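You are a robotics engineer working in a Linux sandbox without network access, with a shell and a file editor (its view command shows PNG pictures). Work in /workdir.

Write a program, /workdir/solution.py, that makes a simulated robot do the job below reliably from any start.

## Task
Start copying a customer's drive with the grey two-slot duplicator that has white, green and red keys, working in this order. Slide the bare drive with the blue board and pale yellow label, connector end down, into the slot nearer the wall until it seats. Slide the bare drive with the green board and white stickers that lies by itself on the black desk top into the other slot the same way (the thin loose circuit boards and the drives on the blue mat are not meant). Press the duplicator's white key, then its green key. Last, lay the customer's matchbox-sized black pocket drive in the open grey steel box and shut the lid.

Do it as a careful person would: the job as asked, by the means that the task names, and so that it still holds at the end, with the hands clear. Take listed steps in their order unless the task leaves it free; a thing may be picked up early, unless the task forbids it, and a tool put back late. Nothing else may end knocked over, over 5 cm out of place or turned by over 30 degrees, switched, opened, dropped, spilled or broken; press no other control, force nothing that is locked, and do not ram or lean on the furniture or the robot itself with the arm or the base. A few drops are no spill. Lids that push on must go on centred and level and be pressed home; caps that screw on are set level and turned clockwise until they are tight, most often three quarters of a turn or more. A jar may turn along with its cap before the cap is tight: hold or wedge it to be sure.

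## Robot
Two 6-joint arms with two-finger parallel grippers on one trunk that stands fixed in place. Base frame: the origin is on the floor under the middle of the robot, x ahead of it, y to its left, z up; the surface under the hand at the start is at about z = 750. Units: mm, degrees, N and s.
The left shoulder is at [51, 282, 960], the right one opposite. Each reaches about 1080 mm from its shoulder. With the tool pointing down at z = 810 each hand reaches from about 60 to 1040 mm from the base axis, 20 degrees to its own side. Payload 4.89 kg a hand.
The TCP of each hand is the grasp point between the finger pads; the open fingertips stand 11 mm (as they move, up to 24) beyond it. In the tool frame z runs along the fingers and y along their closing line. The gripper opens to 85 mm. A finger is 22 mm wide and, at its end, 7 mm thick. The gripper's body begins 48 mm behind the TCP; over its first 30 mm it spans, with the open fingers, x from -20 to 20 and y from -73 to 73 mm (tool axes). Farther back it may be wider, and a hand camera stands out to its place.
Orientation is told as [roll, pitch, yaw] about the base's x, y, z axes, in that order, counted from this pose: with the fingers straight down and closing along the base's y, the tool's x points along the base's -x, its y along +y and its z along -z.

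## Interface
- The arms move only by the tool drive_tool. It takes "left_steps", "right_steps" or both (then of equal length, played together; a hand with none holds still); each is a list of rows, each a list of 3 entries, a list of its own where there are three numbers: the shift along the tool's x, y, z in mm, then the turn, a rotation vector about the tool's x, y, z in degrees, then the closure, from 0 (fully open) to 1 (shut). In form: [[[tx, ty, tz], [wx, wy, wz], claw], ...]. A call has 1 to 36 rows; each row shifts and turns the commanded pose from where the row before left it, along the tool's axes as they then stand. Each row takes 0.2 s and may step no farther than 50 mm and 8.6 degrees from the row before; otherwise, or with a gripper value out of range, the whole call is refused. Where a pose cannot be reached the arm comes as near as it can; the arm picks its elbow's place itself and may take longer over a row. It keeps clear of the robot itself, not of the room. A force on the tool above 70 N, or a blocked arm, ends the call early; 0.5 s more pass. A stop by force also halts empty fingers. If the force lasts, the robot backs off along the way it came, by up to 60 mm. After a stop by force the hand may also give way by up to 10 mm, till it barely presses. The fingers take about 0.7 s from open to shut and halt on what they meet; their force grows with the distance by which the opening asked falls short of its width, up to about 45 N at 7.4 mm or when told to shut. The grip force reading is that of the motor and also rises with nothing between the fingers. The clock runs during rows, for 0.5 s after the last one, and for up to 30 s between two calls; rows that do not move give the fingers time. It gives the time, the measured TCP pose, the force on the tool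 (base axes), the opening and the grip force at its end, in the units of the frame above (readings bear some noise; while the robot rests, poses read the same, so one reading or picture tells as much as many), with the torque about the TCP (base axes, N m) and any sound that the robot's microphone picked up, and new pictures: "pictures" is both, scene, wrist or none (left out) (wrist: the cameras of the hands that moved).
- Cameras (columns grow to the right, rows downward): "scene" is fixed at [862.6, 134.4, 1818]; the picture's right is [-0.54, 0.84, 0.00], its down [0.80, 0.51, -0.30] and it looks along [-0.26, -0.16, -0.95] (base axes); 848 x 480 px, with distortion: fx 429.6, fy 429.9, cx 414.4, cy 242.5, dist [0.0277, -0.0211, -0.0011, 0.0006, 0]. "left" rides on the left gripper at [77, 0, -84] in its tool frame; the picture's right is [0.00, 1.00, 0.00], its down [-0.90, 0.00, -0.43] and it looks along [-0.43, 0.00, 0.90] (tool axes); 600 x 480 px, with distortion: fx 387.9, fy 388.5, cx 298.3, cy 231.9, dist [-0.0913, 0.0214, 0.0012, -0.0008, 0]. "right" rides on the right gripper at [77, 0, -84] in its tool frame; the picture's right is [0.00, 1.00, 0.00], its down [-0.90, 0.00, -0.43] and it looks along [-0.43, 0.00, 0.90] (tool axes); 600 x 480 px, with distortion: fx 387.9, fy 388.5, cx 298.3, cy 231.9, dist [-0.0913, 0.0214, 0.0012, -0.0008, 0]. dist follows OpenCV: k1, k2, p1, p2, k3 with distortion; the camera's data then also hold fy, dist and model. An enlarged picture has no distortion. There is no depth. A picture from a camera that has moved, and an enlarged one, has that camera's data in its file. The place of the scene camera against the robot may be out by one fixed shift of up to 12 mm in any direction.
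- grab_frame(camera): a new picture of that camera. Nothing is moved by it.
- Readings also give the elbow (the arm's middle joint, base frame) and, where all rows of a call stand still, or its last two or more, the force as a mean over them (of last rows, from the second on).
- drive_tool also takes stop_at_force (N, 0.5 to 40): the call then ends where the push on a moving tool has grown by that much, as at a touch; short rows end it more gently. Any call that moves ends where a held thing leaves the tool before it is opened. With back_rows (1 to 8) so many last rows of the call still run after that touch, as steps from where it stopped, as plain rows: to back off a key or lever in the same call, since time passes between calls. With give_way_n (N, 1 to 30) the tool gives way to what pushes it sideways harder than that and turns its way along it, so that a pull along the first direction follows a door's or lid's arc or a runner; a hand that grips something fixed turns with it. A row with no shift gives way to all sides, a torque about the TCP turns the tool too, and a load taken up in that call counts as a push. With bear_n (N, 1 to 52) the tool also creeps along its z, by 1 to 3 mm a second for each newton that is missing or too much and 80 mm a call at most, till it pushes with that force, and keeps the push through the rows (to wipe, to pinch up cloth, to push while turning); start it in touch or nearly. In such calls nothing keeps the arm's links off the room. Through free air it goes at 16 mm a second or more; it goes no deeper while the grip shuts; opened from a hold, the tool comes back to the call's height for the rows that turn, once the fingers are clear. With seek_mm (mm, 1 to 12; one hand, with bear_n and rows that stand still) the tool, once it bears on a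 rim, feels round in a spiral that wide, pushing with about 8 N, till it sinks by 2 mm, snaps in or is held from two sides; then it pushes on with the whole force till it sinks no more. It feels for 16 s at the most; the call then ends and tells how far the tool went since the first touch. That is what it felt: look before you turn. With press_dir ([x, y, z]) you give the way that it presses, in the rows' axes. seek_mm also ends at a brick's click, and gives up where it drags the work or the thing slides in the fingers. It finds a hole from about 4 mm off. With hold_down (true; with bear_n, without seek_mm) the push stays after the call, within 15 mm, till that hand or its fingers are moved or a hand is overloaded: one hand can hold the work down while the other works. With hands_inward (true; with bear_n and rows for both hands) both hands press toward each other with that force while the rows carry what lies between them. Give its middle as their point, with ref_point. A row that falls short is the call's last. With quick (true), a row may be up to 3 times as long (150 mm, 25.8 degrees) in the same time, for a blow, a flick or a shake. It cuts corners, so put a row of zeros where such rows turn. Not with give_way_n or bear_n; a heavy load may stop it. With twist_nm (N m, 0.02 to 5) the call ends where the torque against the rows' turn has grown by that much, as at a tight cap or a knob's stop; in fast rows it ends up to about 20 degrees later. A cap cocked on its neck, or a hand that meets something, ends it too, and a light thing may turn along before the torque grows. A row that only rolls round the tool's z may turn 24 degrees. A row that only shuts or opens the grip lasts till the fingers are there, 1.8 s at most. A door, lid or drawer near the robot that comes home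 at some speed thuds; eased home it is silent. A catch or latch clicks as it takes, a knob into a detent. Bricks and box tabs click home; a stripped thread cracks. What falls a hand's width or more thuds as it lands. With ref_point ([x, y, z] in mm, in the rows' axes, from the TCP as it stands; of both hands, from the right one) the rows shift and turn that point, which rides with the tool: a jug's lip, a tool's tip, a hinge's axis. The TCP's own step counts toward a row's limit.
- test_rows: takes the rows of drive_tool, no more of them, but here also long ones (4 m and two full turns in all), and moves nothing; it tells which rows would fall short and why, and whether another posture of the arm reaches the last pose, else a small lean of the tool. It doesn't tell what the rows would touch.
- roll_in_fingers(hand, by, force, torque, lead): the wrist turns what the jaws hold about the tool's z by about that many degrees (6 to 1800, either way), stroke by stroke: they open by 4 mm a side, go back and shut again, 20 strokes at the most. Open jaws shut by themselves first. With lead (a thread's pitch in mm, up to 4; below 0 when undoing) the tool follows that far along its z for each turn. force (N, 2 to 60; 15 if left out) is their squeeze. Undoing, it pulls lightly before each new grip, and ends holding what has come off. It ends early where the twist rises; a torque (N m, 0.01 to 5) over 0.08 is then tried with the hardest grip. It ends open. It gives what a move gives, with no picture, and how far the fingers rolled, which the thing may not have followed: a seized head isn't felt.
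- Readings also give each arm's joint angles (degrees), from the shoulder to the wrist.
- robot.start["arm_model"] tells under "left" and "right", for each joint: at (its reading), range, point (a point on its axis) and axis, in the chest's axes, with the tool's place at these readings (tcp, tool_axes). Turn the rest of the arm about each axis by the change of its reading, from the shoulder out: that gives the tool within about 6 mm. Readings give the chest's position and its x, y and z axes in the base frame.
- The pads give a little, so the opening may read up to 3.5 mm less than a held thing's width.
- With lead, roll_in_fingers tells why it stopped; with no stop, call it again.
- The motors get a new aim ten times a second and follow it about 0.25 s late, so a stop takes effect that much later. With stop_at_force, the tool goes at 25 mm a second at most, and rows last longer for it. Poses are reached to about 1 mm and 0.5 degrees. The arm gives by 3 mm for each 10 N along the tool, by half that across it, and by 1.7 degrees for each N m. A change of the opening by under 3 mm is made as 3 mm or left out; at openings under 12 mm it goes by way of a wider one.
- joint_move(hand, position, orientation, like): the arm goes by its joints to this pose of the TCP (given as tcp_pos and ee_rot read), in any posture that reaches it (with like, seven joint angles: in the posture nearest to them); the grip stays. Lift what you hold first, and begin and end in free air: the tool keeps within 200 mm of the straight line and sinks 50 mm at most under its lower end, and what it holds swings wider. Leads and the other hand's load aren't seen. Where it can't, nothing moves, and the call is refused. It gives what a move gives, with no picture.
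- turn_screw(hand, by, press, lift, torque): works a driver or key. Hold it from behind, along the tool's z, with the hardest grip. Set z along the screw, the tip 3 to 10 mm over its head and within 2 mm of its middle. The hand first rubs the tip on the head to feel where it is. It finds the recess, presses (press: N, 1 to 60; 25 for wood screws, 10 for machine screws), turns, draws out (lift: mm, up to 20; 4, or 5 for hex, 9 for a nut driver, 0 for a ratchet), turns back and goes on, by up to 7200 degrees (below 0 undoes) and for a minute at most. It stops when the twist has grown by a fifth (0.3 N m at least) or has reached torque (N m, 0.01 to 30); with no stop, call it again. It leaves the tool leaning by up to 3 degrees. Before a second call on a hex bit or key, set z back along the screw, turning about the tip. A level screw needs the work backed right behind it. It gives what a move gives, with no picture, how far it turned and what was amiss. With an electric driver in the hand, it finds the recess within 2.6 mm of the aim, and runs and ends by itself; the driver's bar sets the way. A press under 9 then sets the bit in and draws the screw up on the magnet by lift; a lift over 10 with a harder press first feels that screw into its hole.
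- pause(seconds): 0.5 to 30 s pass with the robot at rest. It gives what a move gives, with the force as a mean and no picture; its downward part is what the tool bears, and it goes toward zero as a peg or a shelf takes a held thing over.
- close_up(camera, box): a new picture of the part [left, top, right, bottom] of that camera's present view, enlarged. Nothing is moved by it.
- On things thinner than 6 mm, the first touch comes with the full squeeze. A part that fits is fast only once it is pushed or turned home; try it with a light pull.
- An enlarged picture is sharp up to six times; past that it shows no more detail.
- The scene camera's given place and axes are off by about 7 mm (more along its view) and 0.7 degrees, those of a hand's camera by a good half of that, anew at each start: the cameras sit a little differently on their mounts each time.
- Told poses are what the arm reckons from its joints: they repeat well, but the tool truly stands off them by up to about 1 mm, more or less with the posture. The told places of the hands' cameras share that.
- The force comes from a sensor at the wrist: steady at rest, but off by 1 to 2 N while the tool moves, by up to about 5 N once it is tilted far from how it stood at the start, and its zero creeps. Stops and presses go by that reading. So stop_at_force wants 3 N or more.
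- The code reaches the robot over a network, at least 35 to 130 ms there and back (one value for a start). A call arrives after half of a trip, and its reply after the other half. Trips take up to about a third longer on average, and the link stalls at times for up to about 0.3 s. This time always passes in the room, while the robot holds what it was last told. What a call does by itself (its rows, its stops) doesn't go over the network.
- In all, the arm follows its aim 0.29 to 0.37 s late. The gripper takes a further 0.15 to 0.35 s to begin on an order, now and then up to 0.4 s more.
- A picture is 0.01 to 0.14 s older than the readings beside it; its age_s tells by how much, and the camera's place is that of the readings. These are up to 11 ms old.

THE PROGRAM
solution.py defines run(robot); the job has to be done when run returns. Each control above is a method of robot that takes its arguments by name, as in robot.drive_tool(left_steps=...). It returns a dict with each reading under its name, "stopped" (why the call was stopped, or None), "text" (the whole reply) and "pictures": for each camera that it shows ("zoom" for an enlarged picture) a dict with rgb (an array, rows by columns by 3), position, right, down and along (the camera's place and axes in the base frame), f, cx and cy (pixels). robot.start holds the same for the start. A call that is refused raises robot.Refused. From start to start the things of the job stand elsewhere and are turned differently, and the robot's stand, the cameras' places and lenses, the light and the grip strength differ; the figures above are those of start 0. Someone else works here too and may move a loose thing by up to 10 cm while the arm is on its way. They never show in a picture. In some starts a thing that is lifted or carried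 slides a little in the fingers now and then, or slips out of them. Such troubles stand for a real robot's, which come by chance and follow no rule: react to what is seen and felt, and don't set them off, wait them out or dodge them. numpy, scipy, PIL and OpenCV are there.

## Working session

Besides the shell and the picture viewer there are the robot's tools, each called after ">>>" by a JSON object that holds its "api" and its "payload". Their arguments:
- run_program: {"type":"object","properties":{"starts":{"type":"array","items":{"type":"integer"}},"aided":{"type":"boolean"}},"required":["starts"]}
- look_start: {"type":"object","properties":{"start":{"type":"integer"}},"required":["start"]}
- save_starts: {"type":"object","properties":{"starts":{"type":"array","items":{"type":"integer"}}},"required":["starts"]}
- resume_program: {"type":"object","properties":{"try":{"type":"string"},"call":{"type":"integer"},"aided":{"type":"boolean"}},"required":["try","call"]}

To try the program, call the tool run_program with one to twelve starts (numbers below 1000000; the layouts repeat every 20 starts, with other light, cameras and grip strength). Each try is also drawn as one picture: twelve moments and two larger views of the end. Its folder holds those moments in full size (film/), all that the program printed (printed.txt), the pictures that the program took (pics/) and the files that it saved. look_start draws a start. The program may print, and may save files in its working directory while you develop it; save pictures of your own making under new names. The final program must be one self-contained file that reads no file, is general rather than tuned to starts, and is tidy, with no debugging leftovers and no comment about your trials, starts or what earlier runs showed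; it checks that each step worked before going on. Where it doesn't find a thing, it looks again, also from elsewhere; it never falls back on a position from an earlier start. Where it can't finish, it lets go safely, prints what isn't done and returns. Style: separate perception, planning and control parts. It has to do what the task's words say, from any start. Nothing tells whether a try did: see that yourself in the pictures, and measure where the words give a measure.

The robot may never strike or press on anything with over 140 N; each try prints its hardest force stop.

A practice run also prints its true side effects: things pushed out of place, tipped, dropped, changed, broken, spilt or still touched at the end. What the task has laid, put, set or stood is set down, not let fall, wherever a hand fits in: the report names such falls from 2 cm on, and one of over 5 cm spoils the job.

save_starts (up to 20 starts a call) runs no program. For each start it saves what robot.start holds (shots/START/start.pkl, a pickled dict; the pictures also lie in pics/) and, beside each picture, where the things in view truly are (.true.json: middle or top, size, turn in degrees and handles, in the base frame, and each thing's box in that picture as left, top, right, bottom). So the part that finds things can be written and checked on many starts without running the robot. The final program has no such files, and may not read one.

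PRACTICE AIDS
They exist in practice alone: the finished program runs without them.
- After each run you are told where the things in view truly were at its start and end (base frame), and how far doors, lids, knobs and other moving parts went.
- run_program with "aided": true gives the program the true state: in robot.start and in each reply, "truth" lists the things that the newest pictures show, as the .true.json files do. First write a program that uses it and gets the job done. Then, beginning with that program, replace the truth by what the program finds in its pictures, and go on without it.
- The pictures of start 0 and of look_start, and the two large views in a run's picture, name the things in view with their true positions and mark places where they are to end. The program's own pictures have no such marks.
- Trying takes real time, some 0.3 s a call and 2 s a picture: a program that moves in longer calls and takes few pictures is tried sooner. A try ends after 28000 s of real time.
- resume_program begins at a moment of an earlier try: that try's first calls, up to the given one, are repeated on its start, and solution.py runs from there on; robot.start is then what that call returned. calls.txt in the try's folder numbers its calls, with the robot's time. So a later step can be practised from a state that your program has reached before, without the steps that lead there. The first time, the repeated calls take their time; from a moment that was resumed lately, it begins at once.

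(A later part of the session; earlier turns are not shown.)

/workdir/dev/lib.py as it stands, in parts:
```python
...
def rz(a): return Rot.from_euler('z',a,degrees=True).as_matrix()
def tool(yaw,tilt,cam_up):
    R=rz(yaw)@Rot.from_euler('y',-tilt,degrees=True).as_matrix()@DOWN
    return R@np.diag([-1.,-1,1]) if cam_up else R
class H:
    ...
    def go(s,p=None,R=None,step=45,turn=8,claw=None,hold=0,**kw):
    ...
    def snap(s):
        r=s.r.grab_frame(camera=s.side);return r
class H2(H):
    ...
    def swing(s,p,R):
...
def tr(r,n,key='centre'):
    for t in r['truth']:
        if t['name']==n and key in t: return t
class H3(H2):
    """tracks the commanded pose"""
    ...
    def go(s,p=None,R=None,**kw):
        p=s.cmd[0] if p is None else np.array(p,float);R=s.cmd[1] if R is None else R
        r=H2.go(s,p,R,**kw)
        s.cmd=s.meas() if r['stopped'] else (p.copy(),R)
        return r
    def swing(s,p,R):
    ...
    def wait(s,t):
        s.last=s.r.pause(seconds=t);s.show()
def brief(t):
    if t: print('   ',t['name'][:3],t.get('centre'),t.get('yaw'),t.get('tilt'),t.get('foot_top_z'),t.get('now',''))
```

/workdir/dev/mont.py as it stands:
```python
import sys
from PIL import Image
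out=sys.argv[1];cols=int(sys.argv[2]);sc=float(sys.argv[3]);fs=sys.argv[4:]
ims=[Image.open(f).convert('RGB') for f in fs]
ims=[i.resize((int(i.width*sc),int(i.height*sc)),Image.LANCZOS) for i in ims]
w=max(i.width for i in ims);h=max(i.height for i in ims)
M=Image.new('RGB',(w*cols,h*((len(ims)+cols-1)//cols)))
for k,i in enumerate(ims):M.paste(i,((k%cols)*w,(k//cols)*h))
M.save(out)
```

```bash
cd /workdir; cut -c1-200 $(ls -d runs/* | tail -1)/printed.txt | head -70
```

```text
11.4 [599.7, 120.0, 1000.2] [0.3, 44.9, -180.0] F [1.6, 0.4, 0.3] gap 85.3 0.1 
12.9 [599.8, 120.0, 1000.3] [0.3, 44.9, -179.9] F [1.7, 0.39, 0.13] gap 85.3 0.1 
14.5 [599.8, 120.0, 1000.3] [0.3, 44.9, -179.9] F [1.67, 0.35, 0.16] gap 85.3 0.1 
17.0 [841.3, 49.5, 810.1] [-0.2, 44.9, 179.8] F [1.2, 0.5, 0.5] gap 85.3 0.0 
    old [850.0, 50.0, 755.0] 90.0 0 [750.0, 759.0] 
18.0 [841.4, 49.8, 810.1] [-0.1, 45.1, 179.8] F [1.25, 0.62, 0.14] gap 85.3 0.1 
    old [850.0, 50.0, 755.0] 90.0 0 [750.0, 759.0] 
19.4 [842.0, 50.1, 769.8] [-0.1, 45.1, 179.8] F [1.78, 0.25, 0.96] gap 81.3 0.0 
21.6 [841.8, 50.0, 770.0] [0.0, 45.1, 179.9] F [1.4, 0.63, 1.23] gap 69.7 33.6 
23.6 [841.7, 49.8, 899.0] [-0.1, 45.0, 179.8] F [1.2, 0.3, -0.7] gap 69.7 33.9 
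    old [850.0, 50.0, 884.0] 90.0 0 [879.0, 888.0] 
29.2 [841.8, 49.8, 899.5] [0.0, 45.1, 179.9] F [1.2, 0.32, -0.64] gap 69.7 33.5 
    old [850.0, 50.0, 884.0] 90.0 0 [879.0, 889.0] 
35.7 [850.2, 50.0, 899.2] [0.2, -45.0, -0.4] F [1.2, 0.8, -0.9] gap 69.7 33.7 
    old [866.0, 50.0, 892.0] -90.0 90 [842.0, 942.0] 
38.1 [1032.1, 49.8, 884.3] [0.3, -44.9, -0.4] F [1.4, 0.7, -0.7] gap 69.7 33.5 
39.5 [1032.3, 49.6, 874.5] [0.3, -45.0, -0.4] F [1.55, -0.01, -0.52] gap 69.7 34.0 
    old [1048.0, 50.0, 867.0] -90.0 90 [817.0, 917.0] 
40.9 [1032.3, 49.6, 874.6] [0.3, -45.0, -0.4] F [1.41, -0.13, -0.47] gap 69.7 33.9 
    old [1048.0, 50.0, 867.0] -90.0 90 [817.0, 917.0] 
44.1 [1032.7, 49.9, 839.0] [0.3, -45.0, -0.4] F [1.9, 0.7, -0.2] gap 69.7 33.2 
    old [1048.0, 50.0, 828.0] -90.0 89 [778.0, 878.0] 
46.2 [1032.7, 49.9, 838.8] [0.3, -45.0, -0.4] F [1.4, 0.65, 0.5] gap 84.7 0.1 
    old [1048.0, 50.0, 822.0] -90.0 90 [772.0, 872.0] 
47.6 [982.5, 49.8, 924.1] [0.3, -45.0, -0.4] F [1.7, 0.3, -0.1] gap 84.7 0.1 
    old [1048.0, 50.0, 822.0] -90.0 90 [772.0, 872.0] 
49.4 [1022.4, 49.8, 921.2] [-0.1, -44.9, 0.0] F [1.8, 0.4, -0.2] gap 0.0 24.6 
50.8 [1042.4, 49.5, 901.3] [-0.1, -44.9, 0.0] F [1.96, 0.22, 0.63] gap 0.0 24.7 
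52.2 [1042.1, 49.5, 899.3] [-0.1, -44.9, 0.0] F [1.53, 0.66, 0.61] gap 0.0 24.6 
53.5 [1042.2, 49.4, 897.3] [-0.1, -44.9, 0.0] F [1.31, 0.54, 0.61] gap 0.0 25.3 
54.9 [1042.2, 49.3, 896.1] [-0.1, -45.0, 0.0] F [1.84, 0.45, 1.75] gap 0.0 24.0 
56.3 [1042.2, 49.3, 896.0] [-0.1, -45.1, 0.0] F [2.01, 0.58, 4.04] gap 0.0 23.9 
57.6 [1042.3, 49.3, 896.0] [-0.1, -45.3, 0.0] F [2.05, 0.7, 6.56] gap 0.0 23.6 
59.0 [1042.5, 49.3, 895.9] [-0.1, -45.4, 0.1] F [2.17, 0.79, 8.99] gap 0.0 24.3 
60.4 [1043.0, 49.7, 895.9] [-0.2, -45.6, 0.1] F [2.25, 0.93, 11.46] gap 0.0 24.0 
61.7 [1042.9, 49.7, 895.8] [-0.2, -45.8, 0.1] F [2.4, 1.42, 14.47] gap 0.0 23.9 
63.1 [1042.5, 49.6, 895.8] [-0.1, -45.9, 0.1] F [2.49, 1.81, 17.46] gap 0.0 23.8 
64.4 [1043.1, 49.7, 895.7] [-0.2, -46.1, 0.2] F [2.62, 1.26, 19.64] gap 0.0 24.0 
65.8 [1042.5, 49.7, 895.7] [-0.3, -46.3, 0.2] F [2.42, 0.93, 22.03] gap 0.0 24.1 
67.1 [1043.3, 49.6, 895.6] [-0.3, -46.5, 0.2] F [2.67, 1.52, 24.7] gap 0.0 24.4 
68.5 [1042.9, 49.7, 895.5] [-0.4, -46.6, 0.3] F [2.9, 0.87, 27.5] gap 0.0 23.8 
69.9 [1042.7, 49.7, 895.5] [-0.4, -46.8, 0.3] F [3.09, 1.5, 30.07] gap 0.0 24.3 
    old [1048.0, 50.0, 822.0] -90.0 89 [772.0, 872.0] 
70.9 [1042.3, 49.4, 903.1] [-0.1, -44.9, 0.0] F [2.3, 0.2, -0.5] gap 0.0 24.9 
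72.5 [879.8, 49.7, 900.0] [0.3, -45.1, -0.2] F [1.7, 0.3, 0.7] gap 85.3 0.0 
    old [1048.0, 50.0, 822.0] -90.0 90 [772.0, 872.0] 
81.7 [700.3, 120.2, 951.0] [-0.3, 44.9, 179.7] F [2.1, 0.4, 0.0] gap 85.3 0.1 
83.3 [682.3, 90.9, 811.0] [-0.3, 44.9, 179.7] F [1.7, 0.2, 0.5] gap 85.3 0.0 
    new [690.0, 90.0, 755.0] 90.0 0 [750.0, 759.0] 
84.4 [682.3, 91.1, 810.9] [-0.3, 44.9, 179.7] F [1.69, 0.4, 0.48] gap 85.3 0.0 
    new [690.0, 90.0, 755.0] 90.0 0 [750.0, 759.0] 
85.8 [682.0, 90.8, 770.3] [-0.3, 44.9, 179.7] F [1.76, 0.55, 0.11] gap 81.3 0.0 
88.2 [682.0, 90.7, 770.5] [-0.3, 44.9, 179.7] F [1.81, 0.66, 0.19] gap 69.7 33.1 
90.2 [682.2, 90.8, 900.1] [-0.3, 44.8, 179.7] F [1.6, 0.0, -1.4] gap 69.7 33.4 
    new [690.0, 91.0, 882.0] 90.0 3 [874.0, 889.0] 
95.8 [682.4, 90.7, 900.3] [-0.3, 44.9, 179.7] F [1.67, 0.09, -1.37] gap 69.7 33.2 
    new [691.0, 91.0, 882.0] 90.0 3 [874.0, 889.0] 
104.8 [850.5, 49.9, 899.4] [0.2, -44.6, -0.3] F [1.2, 0.8, -0.6] gap 69.7 34.1 
    new [869.0, 50.0, 891.0] -90.0 93 [841.0, 942.0] 
106.9 [998.5, 49.3, 884.2] [0.2, -44.6, -0.3] F [1.6, 1.2, -0.3] gap 69.7 33.6 
108.2 [998.5, 49.4, 874.0] [0.2, -44.6, -0.3] F [1.1, 0.36, -0.23] gap 69.7 33.6 
    new [1017.0, 50.0, 866.0] -90.0 93 [816.0, 916.0] 
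109.7 [992.8, 49.0, 875.0] [0.2, -44.6, -0.3] F [1.32, 0.92, -0.72] gap 69.7 34.1 
    new [1012.0, 49.0, 867.0] -90.0 93 [817.0, 917.0] 
112.9 [992.5, 49.6, 838.5] [0.2, -44.6, -0.3] F [1.6, 0.9, -0.4] gap 69.7 33.7 
    new [1012.0, 50.0, 831.0] -90.0 93 [780.0, 881.0] 
114.9 [992.5, 49.5, 838.6] [0.2, -44.6, -0.3] F [1.48, 0.61, 0.59] gap 84.7 0.0 
    new [1012.0, 49.0, 822.0] -90.0 92 [772.0, 872.0] 
116.4 [943.8, 49.7, 923.4] [0.2, -44.7, -0.3] F [1.3, 0.2, 0.3] gap 84.7 0.1 
    new [1012.0, 49.0, 822.0] -90.0 92 [772.0, 872.0] 
```

```bash
cd /workdir; tail -2 runs/005_start1/calls.txt
cat dev/lib.py > solution.py; cat >> solution.py <<'E'
def run(robot):
    h=H3(robot,'left')
    R=tool(0,45,False)
    h.go([940,50,870],R,claw=1);h.snap()
    for y in (94,50):
        p=np.array([985-(24.9-11)*.707,y,811+(24.9+11)*.707+6])
        h.go(p,R,hold=2)
        for k in range(8):
            p[2]-=2;r=h.go(p,hold=2)
            if r['left_ft_force'][2]>8:break
        r=h.snap();brief(tr(r,'duplicator power key'));brief(tr(r,'duplicator clone key'))
        h.go(p+[-10,0,25]);h.go([940,50,870]);h.snap();h.wait(3);h.snap()
    h.go([800,50,950],claw=0.4)
    h.swing([600,100,1050],tool(0,0,False))
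    for k in range(2):
        t=tr(robot.grab_frame(camera='scene'),'small pocket drive');c=np.array(t['centre'])
        h.go(c+[0,0,100],tool(t['yaw']+90,0,False));h.snap()
    h.go(c+[0,0,21],hold=2);h.go(claw=1,hold=4);h.go(c+[0,0,100]);brief(tr(h.snap(),'small pocket drive'))
    r=robot.grab_frame(camera='scene');b=tr(r,'steel drive box','top');l=tr(r,'steel box lid');print(b,l)
    c=np.array(b['top']);yaw=b['yaw']+90
    h.go([800,-140,1000]);h.go([c[0],c[1],1000],tool(yaw,0,False));h.snap()
    h.go([c[0],c[1],790]);h.go([c[0],c[1],770],stop_at_force=4,step=3);h.go(claw=0.5,hold=3);h.go([c[0],c[1],1000]);brief(tr(h.snap(),'small pocket drive'))
    piv=np.array(l['pivot']);u=rz(yaw)@[-1,0,0]
    def at(a,r=125,off=0):
        a=np.radians(a);return piv+(u*np.cos(a)+np.array([0,0,np.sin(a)]))*r+(-u*np.sin(a)+np.array([0,0,np.cos(a)]))*off
    p=at(110,125,30)+[0,0,25]-u*11
    h.go([p[0],p[1],1000],claw=1);h.go(p)
    for a in (110,100,90,80,70,60,45,30,15,5,0):
        h.go(at(a,125,2)+[0,0,25]-u*11,step=10,hold=2);brief(tr(robot.grab_frame(camera='scene'),'steel box lid'))
    h.go(h.cmd[0]+[0,0,200]);h.snap()
E
```

```text
96 140.9 s drive_tool
97 141.0 s grab_frame
```

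>>> {"api": "resume_program", "payload": {"try": "005_start1", "call": 97, "aided": true}}

```text
start 1: the program ran to its end; ended at 229 s after 77 calls; force stops 0; side effects: none; picture: runs/006_start1/film.png
truly, at the start (base frame, mm): old customer drive middle [850.0, 50.0, 755.0], turned 90.0 degrees; duplicator's source bay top [1048.0, 50.0, 772.0], turned -90.0 degrees; new blank drive middle [690.0, 90.0, 755.0], turned 90.0 degrees; duplicator's target bay top [1014.0, 50.0, 772.0], turned -90.0 degrees; duplicator power key middle [985.0, 94.0, 809.0], slid to -0.0 (shut 0.0, open 2.0); duplicator clone key middle [985.0, 50.0, 809.0], slid to -0.0 (shut 0.0, open 2.0); small pocket drive middle [854.0, -140.0, 755.0], turned -90.0 degrees; steel drive box top [386.0, -103.0, 753.0], turned -50.0 degrees; steel box lid middle [453.0, -45.0, 854.0], turned to 110.0 degrees (shut 0.0, open 110.0); monitor power button middle [807.0, 411.0, 971.0], slid to -0.0 (shut 0.0, open 1.0); box lock screw middle [466.0, -40.0, 898.0], turned to -0.0 degrees (shut 0.0, open 90.0); mouse menu button middle [625.0, 422.0, 787.0], slid to -0.0 (shut 0.0, open 1.0); mouse wheel middle [627.0, 434.0, 783.0], turned to 0.0 degrees (shut 0.0, open 360.0); mouse main button middle [624.0, 446.0, 787.0], slid to -0.0 (shut 0.0, open 1.0); black wireless mouse middle [599.0, 432.0, 772.0], turned -86.0 degrees; black adapter plug middle [545.0, 244.0, 754.0], turned -160.0 degrees
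truly, at the end (base frame, mm): old customer drive middle [1046.0, 50.0, 822.0], turned -90.0 degrees; duplicator's source bay top [1048.0, 50.0, 772.0], turned -90.0 degrees; new blank drive middle [1015.0, 49.0, 822.0], turned -90.0 degrees; duplicator's target bay top [1014.0, 50.0, 772.0], turned -90.0 degrees; duplicator power key middle [985.0, 94.0, 809.0], slid to -0.0 (shut 0.0, open 2.0); duplicator clone key middle [985.0, 50.0, 809.0], slid to -0.0 (shut 0.0, open 2.0); small pocket drive middle [854.0, -140.0, 755.0], turned -90.0 degrees; steel drive box top [398.0, -115.0, 753.0], turned -48.0 degrees; steel box lid middle [464.0, -55.0, 854.0], turned to 110.0 degrees (shut 0.0, open 110.0); box lock screw middle [476.0, -50.0, 898.0], turned to -0.0 degrees (shut 0.0, open 90.0); steel drive box middle [393.0, -119.0, 767.0], turned -48.0 degrees; marker pen middle [525.0, 90.0, 759.0], turned -84.0 degrees; folded blue wiping cloth middle [590.0, -135.0, 753.0], its own corners [[503.0, -71.0, 751.0], [503.0, -78.0, 753.0], [507.0, -76.0, 754.0], [511.0, -73.0, 756.0]], 27% lying open; kitchen scale tare button middle [533.0, -399.0, 769.0], slid to -0.0 (shut 0.0, open 2.0); kitchen scale middle [625.0, -355.0, 759.0], turned -97.0 degrees; white screw pot middle [750.0, -235.0, 770.0], turned -90.0 degrees
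truly, parts that move: duplicator power key slides from 0 (shut) to 2 (open) mm: -0 at the start, -0 to 2 on the way, -0 at the end; duplicator clone key slides from 0 (shut) to 2 (open) mm: -0 at the start, -0 to 2 on the way, -0 at the end; steel box lid turns from 0 (shut) to 110 (open) degrees: 110 at the start, 110 to 110 on the way, 110 at the end; monitor power button slides from 0 (shut) to 1 (open) mm: -0 at the start, -0 to -0 on the way, -0 at the end; box lock screw turns from 0 (shut) to 90 (open) degrees: -0 at the start, -0 to -0 on the way, -0 at the end; mouse menu button slides from 0 (shut) to 1 (open) mm: -0 at the start, -0 to -0 on the way, -0 at the end; mouse wheel turns from 0 (shut) to 360 (open) degrees: 0 at the start, 0 to 0 on the way, 0 at the end; mouse main button slides from 0 (shut) to 1 (open) mm: -0 at the start, -0 to -0 on the way, -0 at the end
103.0, 753.0], 'size': [92.0, 118.0], 'yaw': -50.0} {'name': 'steel box lid', 'centre': [453.0, -45.0, 854.0], 'handles': [[473.0, -29.0, 924.0]], 'moves': 'turns', 'axis': [-0.65, 0.76, 0.0], 'pivot': [434.0, -62.0, 785.0], 'now': 110.0, 'shut_open': [0.0, 110.0]}
192.8 [753.7, -97.1, 1033.6] [0.1, -0.5, 0.1] F [-0.8, 0.9, 0.0] gap 0.0 24.4 
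195.7 [339.7, -60.2, 1032.1] [-0.1, -0.1, 40.1] F [-0.2, 0.9, 0.1] gap 0.0 24.2 
197.5 [340.5, -60.8, 821.9] [0.0, -0.1, 40.1] F [-0.3, 0.4, 0.3] gap 0.0 24.2 
199.7 [340.5, -61.0, 802.0] [-0.2, -0.1, 40.1] F [-0.7, 0.4, -0.1] gap 0.0 24.7 
201.9 [340.4, -60.8, 801.1] [-0.2, -0.1, 40.1] F [-0.86, 0.92, 0.3] gap 42.8 0.0 
203.8 [339.9, -60.5, 1031.4] [-0.2, -0.1, 40.1] F [0.1, 0.2, 0.0] gap 42.8 0.1 
    sma [854.0, -140.0, 755.0] -90.0 0 [750.0, 760.0] 
205.5 [451.2, 33.5, 1031.4] [-0.2, 0.2, 40.1] F [-0.3, 0.8, -0.2] gap 0.0 25.0 
206.6 [451.2, 33.8, 949.6] [-0.2, 0.1, 40.1] F [-0.3, 0.7, 0.5] gap 0.0 25.4 
208.4 [430.7, 16.6, 958.1] [-0.2, 0.1, 40.1] F [-0.61, 0.49, 0.27] gap 0.0 24.9 
    ste [464.0, -55.0, 854.0] None None None 110.0
210.2 [414.6, 2.6, 964.5] [-0.2, 0.1, 40.1] F [-0.48, 0.7, -0.26] gap 0.0 25.6 
    ste [464.0, -55.0, 854.0] None None None 110.0
212.1 [398.3, -10.6, 966.8] [-0.2, 0.1, 40.1] F [-0.58, 0.84, 0.11] gap 0.0 25.8 
    ste [464.0, -55.0, 854.0] None None None 110.0
213.9 [381.9, -25.1, 965.3] [-0.2, 0.1, 40.1] F [-0.36, 0.71, 0.08] gap 0.0 25.9 
    ste [464.0, -55.0, 854.0] None None None 110.0
215.8 [365.5, -38.6, 959.6] [-0.2, 0.1, 40.1] F [-0.61, 0.39, 0.4] gap 0.0 25.5 
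    ste [464.0, -55.0, 854.0] None None None 110.0
217.6 [350.2, -51.1, 950.5] [-0.2, 0.1, 40.1] F [-0.51, 0.34, 0.56] gap 0.0 25.5 
    ste [464.0, -55.0, 854.0] None None None 110.0
219.7 [330.4, -68.5, 930.5] [-0.2, 0.1, 40.1] F [-0.27, 0.54, 0.49] gap 0.0 25.6 
    ste [464.0, -55.0, 854.0] None None None 110.0
221.7 [314.9, -81.5, 904.9] [-0.2, 0.1, 40.1] F [0.1, 0.61, 0.08] gap 0.0 25.8 
    ste [464.0, -55.0, 854.0] None None None 110.0
223.9 [305.5, -89.8, 875.7] [-0.2, 0.1, 40.1] F [-0.89, 0.12, 0.71] gap 0.0 25.5 
    ste [464.0, -55.0, 854.0] None None None 110.0
225.7 [301.9, -92.5, 853.5] [-0.2, 0.1, 40.1] F [-0.65, 0.48, 0.81] gap 0.0 25.4 
    ste [464.0, -55.0, 854.0] None None None 110.0
227.3 [301.5, -92.7, 842.7] [-0.2, 0.1, 40.1] F [-0.77, -0.11, 0.72] gap 0.0 25.5 
    ste [464.0, -55.0, 854.0] None None None 110.0
229.2 [300.6, -92.6, 1042.9] [-0.3, 0.0, 40.1] F [-1.0, 1.2, -0.3] gap 0.0 25.3
```

```bash
cd /workdir; D=$(ls -d runs/* | tail -1); cut -c1-170 $D/printed.txt | head -32; ls $D/pics/*left.png | xargs -n1 basename | tr '\n' ' '
```

```text
142.2 [939.9, 49.3, 869.4] [0.2, -44.9, -0.2] F [1.6, 0.1, -0.1] gap 0.0 24.1 
143.8 [975.3, 94.4, 842.3] [0.1, -45.0, -0.1] F [2.02, 0.31, 0.68] gap 0.0 25.0 
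145.2 [975.2, 94.1, 840.1] [0.2, -45.0, -0.2] F [2.01, 0.43, 0.82] gap 0.0 24.9 
146.5 [975.0, 94.1, 838.2] [0.2, -45.0, -0.2] F [1.5, 0.59, 0.8] gap 0.0 24.8 
147.9 [975.2, 94.2, 836.0] [0.2, -45.0, -0.2] F [2.16, 0.35, 0.62] gap 0.0 24.9 
149.2 [975.2, 94.3, 834.8] [0.1, -45.1, -0.1] F [1.74, 0.26, 1.5] gap 0.0 24.1 
150.6 [975.1, 94.1, 833.5] [0.1, -45.1, -0.1] F [1.8, 0.3, 2.3] gap 0.0 23.9  heard: click
152.0 [975.1, 94.1, 833.3] [0.1, -45.3, -0.1] F [1.29, 0.59, 5.25] gap 0.0 24.1 
153.3 [975.0, 94.1, 833.2] [0.1, -45.5, -0.1] F [0.85, 0.84, 7.97] gap 0.0 23.9 
    dup [985.0, 94.0, 807.0] None None None 2.0
    dup [985.0, 50.0, 809.0] None None None -0.0
154.5 [964.9, 93.7, 852.6] [0.2, -45.0, -0.2] F [1.9, 0.9, 0.3] gap 0.0 24.7 
155.7 [940.7, 49.6, 869.8] [0.2, -45.1, -0.1] F [1.8, 0.0, 0.6] gap 0.0 25.2 
159.3 [940.3, 49.8, 870.0] [0.2, -45.0, -0.2] F [1.65, 0.92, 0.92] gap 0.0 24.8 
160.8 [975.3, 50.0, 842.2] [0.2, -45.0, -0.2] F [2.63, 0.1, 0.2] gap 0.0 24.5 
162.1 [975.1, 50.0, 840.0] [0.2, -45.0, -0.2] F [1.73, 0.55, 0.49] gap 0.0 24.1 
163.5 [975.4, 49.9, 838.1] [0.2, -45.0, -0.2] F [1.72, 0.53, 0.57] gap 0.0 25.1 
165.1 [975.1, 50.1, 836.1] [0.2, -45.0, -0.2] F [1.97, 0.59, 1.3] gap 0.0 24.9 
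166.4 [975.2, 49.9, 834.6] [0.1, -45.1, -0.2] F [1.83, 0.48, 2.29] gap 0.0 24.2 
167.8 [975.2, 50.0, 833.3] [0.1, -45.1, -0.2] F [2.06, 0.43, 3.4] gap 0.0 24.0  heard: click
169.2 [975.1, 50.0, 833.2] [0.1, -45.3, -0.1] F [1.58, 0.76, 6.24] gap 0.0 24.2 
170.5 [975.0, 50.0, 833.1] [0.1, -45.4, -0.1] F [1.16, 1.06, 8.82] gap 0.0 23.5 
    dup [985.0, 94.0, 809.0] None None None -0.0
    dup [985.0, 50.0, 807.0] None None None 2.0
171.5 [965.3, 50.0, 852.5] [0.1, -45.1, -0.2] F [1.4, 0.0, 0.7] gap 0.0 24.7 
172.5 [940.2, 49.5, 869.6] [0.1, -45.1, -0.1] F [1.7, 0.4, 0.4] gap 0.0 24.9 
176.2 [940.1, 49.6, 870.0] [0.1, -45.0, -0.1] F [1.63, 0.63, 0.75] gap 0.0 24.7 
177.8 [800.1, 49.8, 949.6] [0.1, -45.2, -0.1] F [2.2, 0.3, 0.4] gap 51.3 0.0 
182.2 [600.2, 99.3, 1050.3] [0.2, 0.1, 0.1] F [-0.1, 0.2, -0.3] gap 51.3 0.1 
184.7 [807.9, -97.0, 887.8] [0.3, -0.2, 0.1] F [-0.7, 0.8, 0.2] gap 51.3 0.0 
185.8 [807.7, -96.9, 888.6] [0.2, -0.2, 0.1] F [-1.3, 1.1, -0.11] gap 51.3 0.1 
187.4 [807.8, -96.7, 809.7] [0.2, -0.3, 0.1] F [-0.2, 0.38, -0.39] gap 51.3 0.0 
118_left.png 120_left.png 130_left.png 134_left.png 136_left.png 146_left.png 150_left.png 152_left.png 158_left.png 161_left.png 165_left.png 169_left.png 175_left.png 201_left.png 
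```

```bash
cd /workdir; P=runs/006_start1/pics; python3 dev/mont.py pics/a.png 3 0.8 $P/118_left.png $P/120_left.png $P/130_left.png $P/134_left.png $P/146_left.png $P/152_left.png; ls runs/006_start1/film
```

```text
00_0s.png
01_29s.png
02_46s.png
03_68s.png
04_104s.png
05_130s.png
06_155s.png
07_182s.png
08_208s.png
09_216s.png
10_222s.png
11_229s.png
```

View /workdir/pics/a.png

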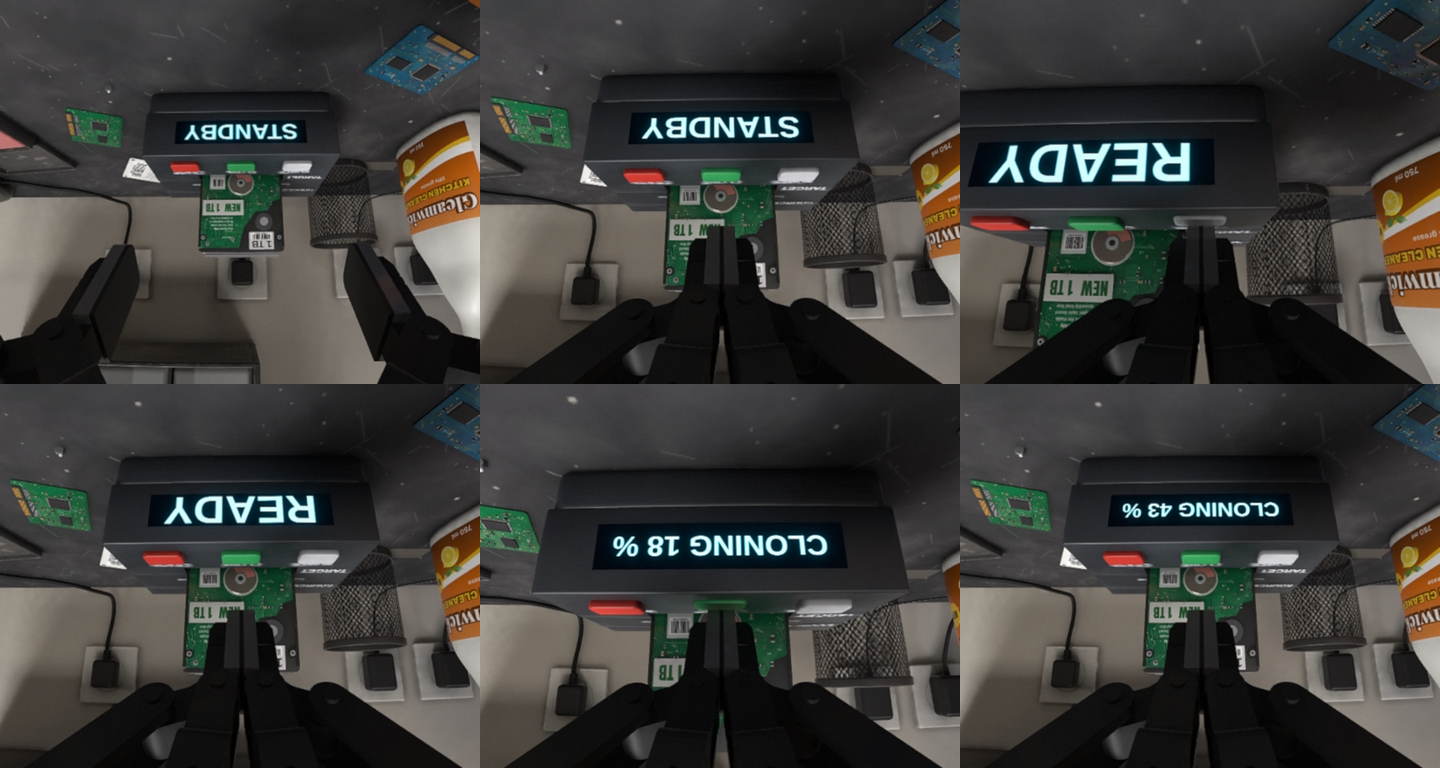

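View /workdir/runs/006_start1/film.png

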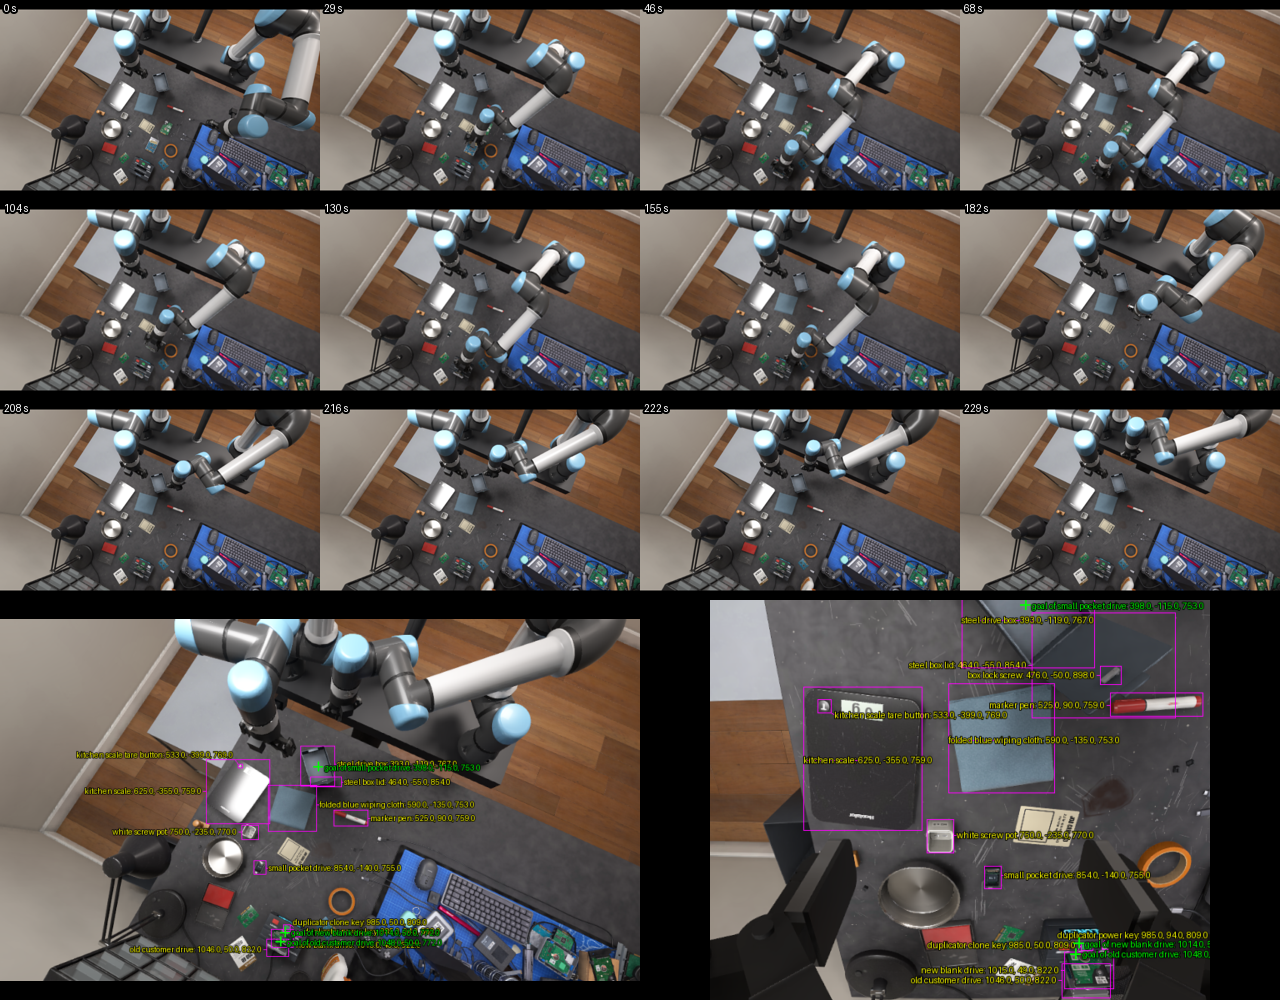

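```bash
cd /workdir; grep -n -E '^15[0-4] ' runs/006_start1/calls.txt
cat >> dev/lib.py <<'E'
class H4(H3):
    def pose(s): return H.pose(s)
    def sync(s,o): s.last=o.last
E
cat dev/lib.py > solution.py; cat >> solution.py <<'E'
def run(robot):
    l=H4(robot,'left');l.go([800,100,950]);l.swing([450,350,1100],tool(0,0,False))
    h=H4(robot,'right');h.sync(l)
    for k in range(2):
        t=tr(robot.grab_frame(camera='scene'),'small pocket drive');c=np.array(t['centre'])
        h.go(c+[0,0,100],tool(t['yaw']+90,0,False),claw=0.4);h.snap()
    h.go(c+[0,0,21],hold=2);h.go(claw=1,hold=4);h.go(c+[0,0,100]);brief(tr(h.snap(),'small pocket drive'))
    r=robot.grab_frame(camera='scene');b=tr(r,'steel drive box','top');l=tr(r,'steel box lid');print(b,l)
    c=np.array(b['top']);yaw=b['yaw']+90
    h.go([700,-140,1000]);h.go([c[0],c[1],1000],tool(yaw,0,False));h.snap()
    h.go([c[0],c[1],790]);h.go([c[0],c[1],770],stop_at_force=4,step=3);h.go(claw=0.5,hold=3);h.go([c[0],c[1],1000]);brief(tr(h.snap(),'small pocket drive'))
    piv=np.array(l['pivot']);u=rz(yaw)@[-1,0,0]
    def at(a,r=125,off=0):
        a=np.radians(a);return piv+(u*np.cos(a)+np.array([0,0,np.sin(a)]))*r+(-u*np.sin(a)+np.array([0,0,np.cos(a)]))*off
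    p=at(110,125,30)+[0,0,25]-u*11
    h.go([p[0],p[1],1000],claw=1);h.go(p)
    for a in (110,100,90,80,70,60,45,30,15,5,0):
        h.go(at(a,125,2)+[0,0,25]-u*11,step=10,hold=2);brief(tr(robot.grab_frame(camera='scene'),'steel box lid'))
    h.go(h.cmd[0]+[0,0,200]);h.snap()
E
```

```text
150:150 206.6 s drive_tool
151:151 208.4 s drive_tool
152:152 208.4 s grab_frame
153:153 210.2 s drive_tool
154:154 210.3 s grab_frame
```

>>> {"api": "resume_program", "payload": {"try": "006_start1", "call": 151, "aided": true}}

```text
start 1: the program ran to its end; ended at 264 s after 47 calls; force stops 0; side effects: none; picture: runs/007_start1/film.png
truly, at the start (base frame, mm): old customer drive middle [850.0, 50.0, 755.0], turned 90.0 degrees; duplicator's source bay top [1048.0, 50.0, 772.0], turned -90.0 degrees; new blank drive middle [690.0, 90.0, 755.0], turned 90.0 degrees; duplicator's target bay top [1014.0, 50.0, 772.0], turned -90.0 degrees; duplicator power key middle [985.0, 94.0, 809.0], slid to -0.0 (shut 0.0, open 2.0); duplicator clone key middle [985.0, 50.0, 809.0], slid to -0.0 (shut 0.0, open 2.0); small pocket drive middle [854.0, -140.0, 755.0], turned -90.0 degrees; steel drive box top [386.0, -103.0, 753.0], turned -50.0 degrees; steel box lid middle [453.0, -45.0, 854.0], turned to 110.0 degrees (shut 0.0, open 110.0); monitor power button middle [807.0, 411.0, 971.0], slid to -0.0 (shut 0.0, open 1.0); box lock screw middle [466.0, -40.0, 898.0], turned to -0.0 degrees (shut 0.0, open 90.0); mouse menu button middle [625.0, 422.0, 787.0], slid to -0.0 (shut 0.0, open 1.0); mouse wheel middle [627.0, 434.0, 783.0], turned to 0.0 degrees (shut 0.0, open 360.0); mouse main button middle [624.0, 446.0, 787.0], slid to -0.0 (shut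 0.0, open 1.0); black wireless mouse middle [599.0, 432.0, 772.0], turned -86.0 degrees; black adapter plug middle [545.0, 244.0, 754.0], turned -160.0 degrees
truly, at the end (base frame, mm): old customer drive middle [1046.0, 50.0, 822.0], turned -90.0 degrees; duplicator's source bay top [1048.0, 50.0, 772.0], turned -90.0 degrees; new blank drive middle [1015.0, 49.0, 822.0], turned -90.0 degrees; duplicator's target bay top [1014.0, 50.0, 772.0], turned -90.0 degrees; duplicator power key middle [985.0, 94.0, 809.0], slid to -0.0 (shut 0.0, open 2.0); duplicator clone key middle [985.0, 50.0, 809.0], slid to -0.0 (shut 0.0, open 2.0); steel drive box top [398.0, -115.0, 753.0], turned -48.0 degrees; steel box lid middle [391.0, -122.0, 786.0], turned to -0.0 degrees (shut 0.0, open 110.0); box lock screw middle [360.0, -156.0, 783.0], turned to 0.0 degrees (shut 0.0, open 90.0); steel drive box middle [393.0, -119.0, 767.0], turned -48.0 degrees; folded blue wiping cloth middle [590.0, -135.0, 753.0], its own corners [[503.0, -71.0, 751.0], [503.0, -78.0, 753.0], [507.0, -76.0, 754.0], [511.0, -73.0, 756.0]], 27% lying open; mouse menu button middle [625.0, 422.0, 787.0], slid to -0.0 (shut 0.0, open 1.0); mouse main button middle [624.0, 446.0, 787.0], slid to -0.0 (shut 0.0, open 1.0); black wireless mouse middle [599.0, 432.0, 772.0], turned -86.0 degrees; black adapter plug middle [545.0, 244.0, 754.0], turned -160.0 degrees; marker pen middle [525.0, 90.0, 759.0], turned -84.0 degrees
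truly, parts that move: duplicator power key slides from 0 (shut) to 2 (open) mm: -0 at the start, -0 to 2 on the way, -0 at the end; duplicator clone key slides from 0 (shut) to 2 (open) mm: -0 at the start, -0 to 2 on the way, -0 at the end; steel box lid turns from 0 (shut) to 110 (open) degrees: 110 at the start, -0 to 110 on the way, -0 at the end; monitor power button slides from 0 (shut) to 1 (open) mm: -0 at the start, -0 to -0 on the way, -0 at the end; box lock screw turns from 0 (shut) to 90 (open) degrees: -0 at the start, -0 to -0 on the way, 0 at the end; mouse menu button slides from 0 (shut) to 1 (open) mm: -0 at the start, -0 to -0 on the way, -0 at the end; mouse wheel turns from 0 (shut) to 360 (open) degrees: 0 at the start, 0 to 0 on the way, 0 at the end; mouse main button slides from 0 (shut) to 1 (open) mm: -0 at the start, -0 to -0 on the way, -0 at the end
.0], 'pivot': [445.0, -72.0, 785.0], 'now': 110.0, 'shut_open': [0.0, 110.0]}
229.3 [699.4, -139.3, 999.6] [0.0, -0.1, 0.0] F [-0.1, -0.3, 0.5] gap 29.6 33.6 
231.5 [397.4, -115.1, 999.8] [-0.2, 0.1, 42.1] F [0.2, -0.6, 0.3] gap 29.6 33.5 
233.4 [398.0, -115.2, 790.3] [-0.2, -0.1, 42.1] F [-0.1, 0.0, 0.7] gap 29.6 33.6 
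234.8 [398.3, -115.1, 784.2] [-0.2, 0.0, 42.1] F [0.3, -0.1, 1.6] gap 29.6 33.8 stopped in row 4 (right hand): the force on the tool changed by as much as was asked; the commanded pose now lies on the row's line, as far along as the tool got
236.8 [398.3, -115.1, 784.2] [-0.2, 0.0, 42.1] F [-0.13, -0.34, 0.84] gap 42.5 0.1 
238.6 [398.9, -116.2, 1000.1] [-0.2, -0.2, 42.1] F [0.1, -0.2, 0.2] gap 42.5 0.1 
    sma [398.0, -115.0, 757.0] -48.0 0 [752.0, 762.0] 
240.2 [506.8, -16.8, 999.0] [0.1, 0.5, 42.1] F [-0.1, -0.1, 0.4] gap 0.0 27.4 
241.3 [505.2, -17.6, 917.1] [0.0, -0.3, 42.1] F [0.1, -0.2, 0.8] gap 0.0 27.5 
243.1 [486.7, -34.0, 927.3] [-0.4, 0.2, 42.1] F [0.28, -0.15, 0.33] gap 0.0 27.8 
    ste [461.0, -58.0, 856.0] None None None 107.0
245.1 [470.8, -49.2, 932.6] [0.1, 0.0, 42.1] F [0.08, -0.37, 0.53] gap 0.0 27.5 
    ste [452.0, -66.0, 858.0] None None None 97.4
247.0 [454.3, -62.4, 935.1] [-0.6, -0.3, 42.1] F [0.14, -0.4, 0.48] gap 0.0 27.4 
    ste [443.0, -74.0, 859.0] None None None 88.1
248.8 [438.8, -78.3, 933.0] [-0.4, 0.1, 42.1] F [0.26, -0.25, 0.48] gap 0.0 27.5 
    ste [434.0, -83.0, 857.0] None None None 77.8
250.7 [422.9, -91.5, 928.8] [0.1, 0.0, 42.1] F [0.26, -0.39, 0.73] gap 0.0 27.6  heard: thud
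    ste [391.0, -122.0, 786.0] None None None -0.0
252.5 [407.7, -106.0, 918.8] [0.1, 0.0, 42.1] F [0.06, -0.27, 0.71] gap 0.0 27.2 
    ste [391.0, -122.0, 786.0] None None None -0.0
254.6 [388.3, -123.1, 900.1] [-0.4, 0.1, 42.1] F [0.18, -0.24, 0.59] gap 0.0 27.8 
    ste [391.0, -122.0, 786.0] None None None -0.0
256.6 [373.0, -136.2, 874.2] [-0.4, 0.2, 42.1] F [0.14, -0.6, 0.55] gap 0.0 27.5 
    ste [391.0, -122.0, 786.0] None None None -0.0
258.6 [364.1, -145.4, 844.2] [0.0, -0.4, 42.1] F [0.05, -0.47, 0.73] gap 0.0 27.7 
    ste [391.0, -122.0, 786.0] None None None -0.0
260.5 [360.5, -147.2, 823.3] [-0.4, 0.2, 42.1] F [0.15, -0.09, 0.63] gap 0.0 27.2 
    ste [391.0, -122.0, 786.0] None None None -0.0
262.1 [361.4, -148.0, 815.8] [0.0, -0.1, 42.1] F [-0.39, -0.95, 11.0] gap 0.0 24.0 
    ste [391.0, -122.0, 786.0] None None None -0.0
264.0 [359.9, -148.7, 1007.5] [-0.4, 0.1, 42.1] F [-0.1, -0.3, 0.0] gap 0.0 27.4
```

```bash
cd /workdir; D=$(ls -d runs/* | tail -1); cut -c1-170 $D/printed.txt | head -22; ls $D/pics/*right.png | xargs -n1 basename | tr '\n' ' '
```

```text
210.9 [800.0, 100.1, 952.2] [-0.1, -0.1, 40.1] F [-0.5, 0.4, -0.3] gap 85.3 0.0 
218.1 [450.1, 350.0, 1099.0] [0.1, 0.1, 0.0] F [-0.5, 0.0, 0.4] gap 85.3 0.1 
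221.0 [853.7, -140.9, 855.4] [0.0, 0.2, 0.0] F [-0.4, -0.1, 0.1] gap 51.3 0.0 
222.1 [853.9, -139.5, 855.0] [0.0, 0.0, 0.0] F [-0.7, -0.4, 0.4] gap 51.3 0.1 
223.8 [855.1, -140.4, 775.6] [0.0, 0.0, 0.0] F [0.29, -0.25, 0.61] gap 51.3 0.1 
226.2 [853.8, -139.7, 775.9] [0.1, -0.1, 0.0] F [-0.05, -0.38, 0.8] gap 29.6 33.9 
227.3 [853.9, -139.8, 855.1] [0.1, 0.0, 0.0] F [0.0, -0.2, 0.0] gap 29.6 33.5 
    sma [854.0, -140.0, 829.0] -90.0 2 [823.0, 835.0] 
{'name': 'steel drive box', 'top': [398.0, -115.0, 753.0], 'size': [92.0, 118.0], 'yaw': -48.0} {'name': 'steel box lid', 'centre': [464.0, -55.0, 854.0], 'handles': [[48
229.3 [699.4, -139.3, 999.6] [0.0, -0.1, 0.0] F [-0.1, -0.3, 0.5] gap 29.6 33.6 
231.5 [397.4, -115.1, 999.8] [-0.2, 0.1, 42.1] F [0.2, -0.6, 0.3] gap 29.6 33.5 
233.4 [398.0, -115.2, 790.3] [-0.2, -0.1, 42.1] F [-0.1, 0.0, 0.7] gap 29.6 33.6 
234.8 [398.3, -115.1, 784.2] [-0.2, 0.0, 42.1] F [0.3, -0.1, 1.6] gap 29.6 33.8 stopped in row 4 (right hand): the force on the tool changed by as much as was asked; the 
236.8 [398.3, -115.1, 784.2] [-0.2, 0.0, 42.1] F [-0.13, -0.34, 0.84] gap 42.5 0.1 
238.6 [398.9, -116.2, 1000.1] [-0.2, -0.2, 42.1] F [0.1, -0.2, 0.2] gap 42.5 0.1 
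    sma [398.0, -115.0, 757.0] -48.0 0 [752.0, 762.0] 
240.2 [506.8, -16.8, 999.0] [0.1, 0.5, 42.1] F [-0.1, -0.1, 0.4] gap 0.0 27.4 
241.3 [505.2, -17.6, 917.1] [0.0, -0.3, 42.1] F [0.1, -0.2, 0.8] gap 0.0 27.5 
243.1 [486.7, -34.0, 927.3] [-0.4, 0.2, 42.1] F [0.28, -0.15, 0.33] gap 0.0 27.8 
    ste [461.0, -58.0, 856.0] None None None 107.0
245.1 [470.8, -49.2, 932.6] [0.1, 0.0, 42.1] F [0.08, -0.37, 0.53] gap 0.0 27.5 
    ste [452.0, -66.0, 858.0] None None None 97.4
186_right.png 189_right.png 193_right.png 197_right.png 202_right.png 229_right.png 
```

```bash
cd /workdir; df -h . | tail -1; ls runs/007_start1/pics | head -8; tail -3 runs/007_start1/pics/186_right.json; echo
cat dev/lib.py > solution.py; cat >> solution.py <<'E'
import os
def run(robot):
    print(os.getcwd())
    log=[]
    h=H4(robot,'left')
    def shot(tag,zoom=None):
        r=robot.grab_frame(camera='left');log.append((tag,r))
        for z in zoom or []:
            log.append((tag+'_z',robot.close_up(camera='left',box=z)))
    def view(tag,target,dist,yaw,tilt,up,zoom=None,swing=False):
        R=tool(yaw,tilt,up);p=np.array(target,float)-R@(np.array([77,0,-84])+dist*np.array([-.43,0,.903]))
        (h.swing if swing else h.go)(p,R);h.wait(0.5);shot(tag,zoom)
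    h.swing([600,120,1000],tool(0,35,True))
    Z=[[150,112,450,352]];Z3=[[200,152,400,312]]
    view('new',[690,90,760],300,0,26,True,Z3)
    view('new',[690,90,760],210,0,26,True,Z)
    view('old',[850,50,760],210,0,26,True,Z)
    view('old',[850,50,760],300,0,26,True,Z3)
    view('pd',[854,-140,760],210,-20,30,True,Z3)
    view('dup',[1000,50,800],260,0,70,True,Z)
    view('dup',[1015,50,808],200,0,45,True,Z)
    view('dup',[1015,50,808],200,-15,40,True,Z)
    view('dup',[1015,50,808],200,15,45,True,Z)
    h.go([800,50,950],tool(0,45,True))
    view('dup',[1000,50,800],260,0,25,False,Z,True)
    view('dup',[1015,50,808],200,0,30,False,Z)
    view('dup',[1015,50,808],200,-15,30,False,Z)
    view('dup',[1015,50,808],200,15,30,False,Z)
    view('old',[850,50,760],250,0,0,False,Z3)
    view('new',[690,90,760],250,0,-20,False,Z3)
    h.go([600,50,1050])
    view('box',[420,-120,790],330,0,-20,False,Z)
    view('box',[420,-150,820],330,-60,10,False,Z)
    view('box',[420,-150,820],330,-90,25,False,Z)
    view('box',[420,-150,820],330,30,0,False,Z)
    h.go([450,200,1100],tool(0,0,False))
    pickle.dump(log,open('log.pkl','wb'))
E
```

```text
/dev/vda        252G  1.6G   80G   2% /
184_scene.json
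184_scene.png
186_right.json
186_right.png
187_scene.json
187_scene.png
189_right.json
189_right.png
{"position": [778.0, -139.9, 938.7], "right": [-0.0004, 1.0, 0.0004], "down": [0.9037, 0.0002, 0.4282], "along": [0.4282, 0.0005, -0.9037], "f": 387.9, "cx": 298.3, "cy": 231.9, "fy": 388.5, "dist": [-0.0913, 0.0214, 0.0012, -0.0008, 0], "model": "radial", "age_s": 0.045}
```

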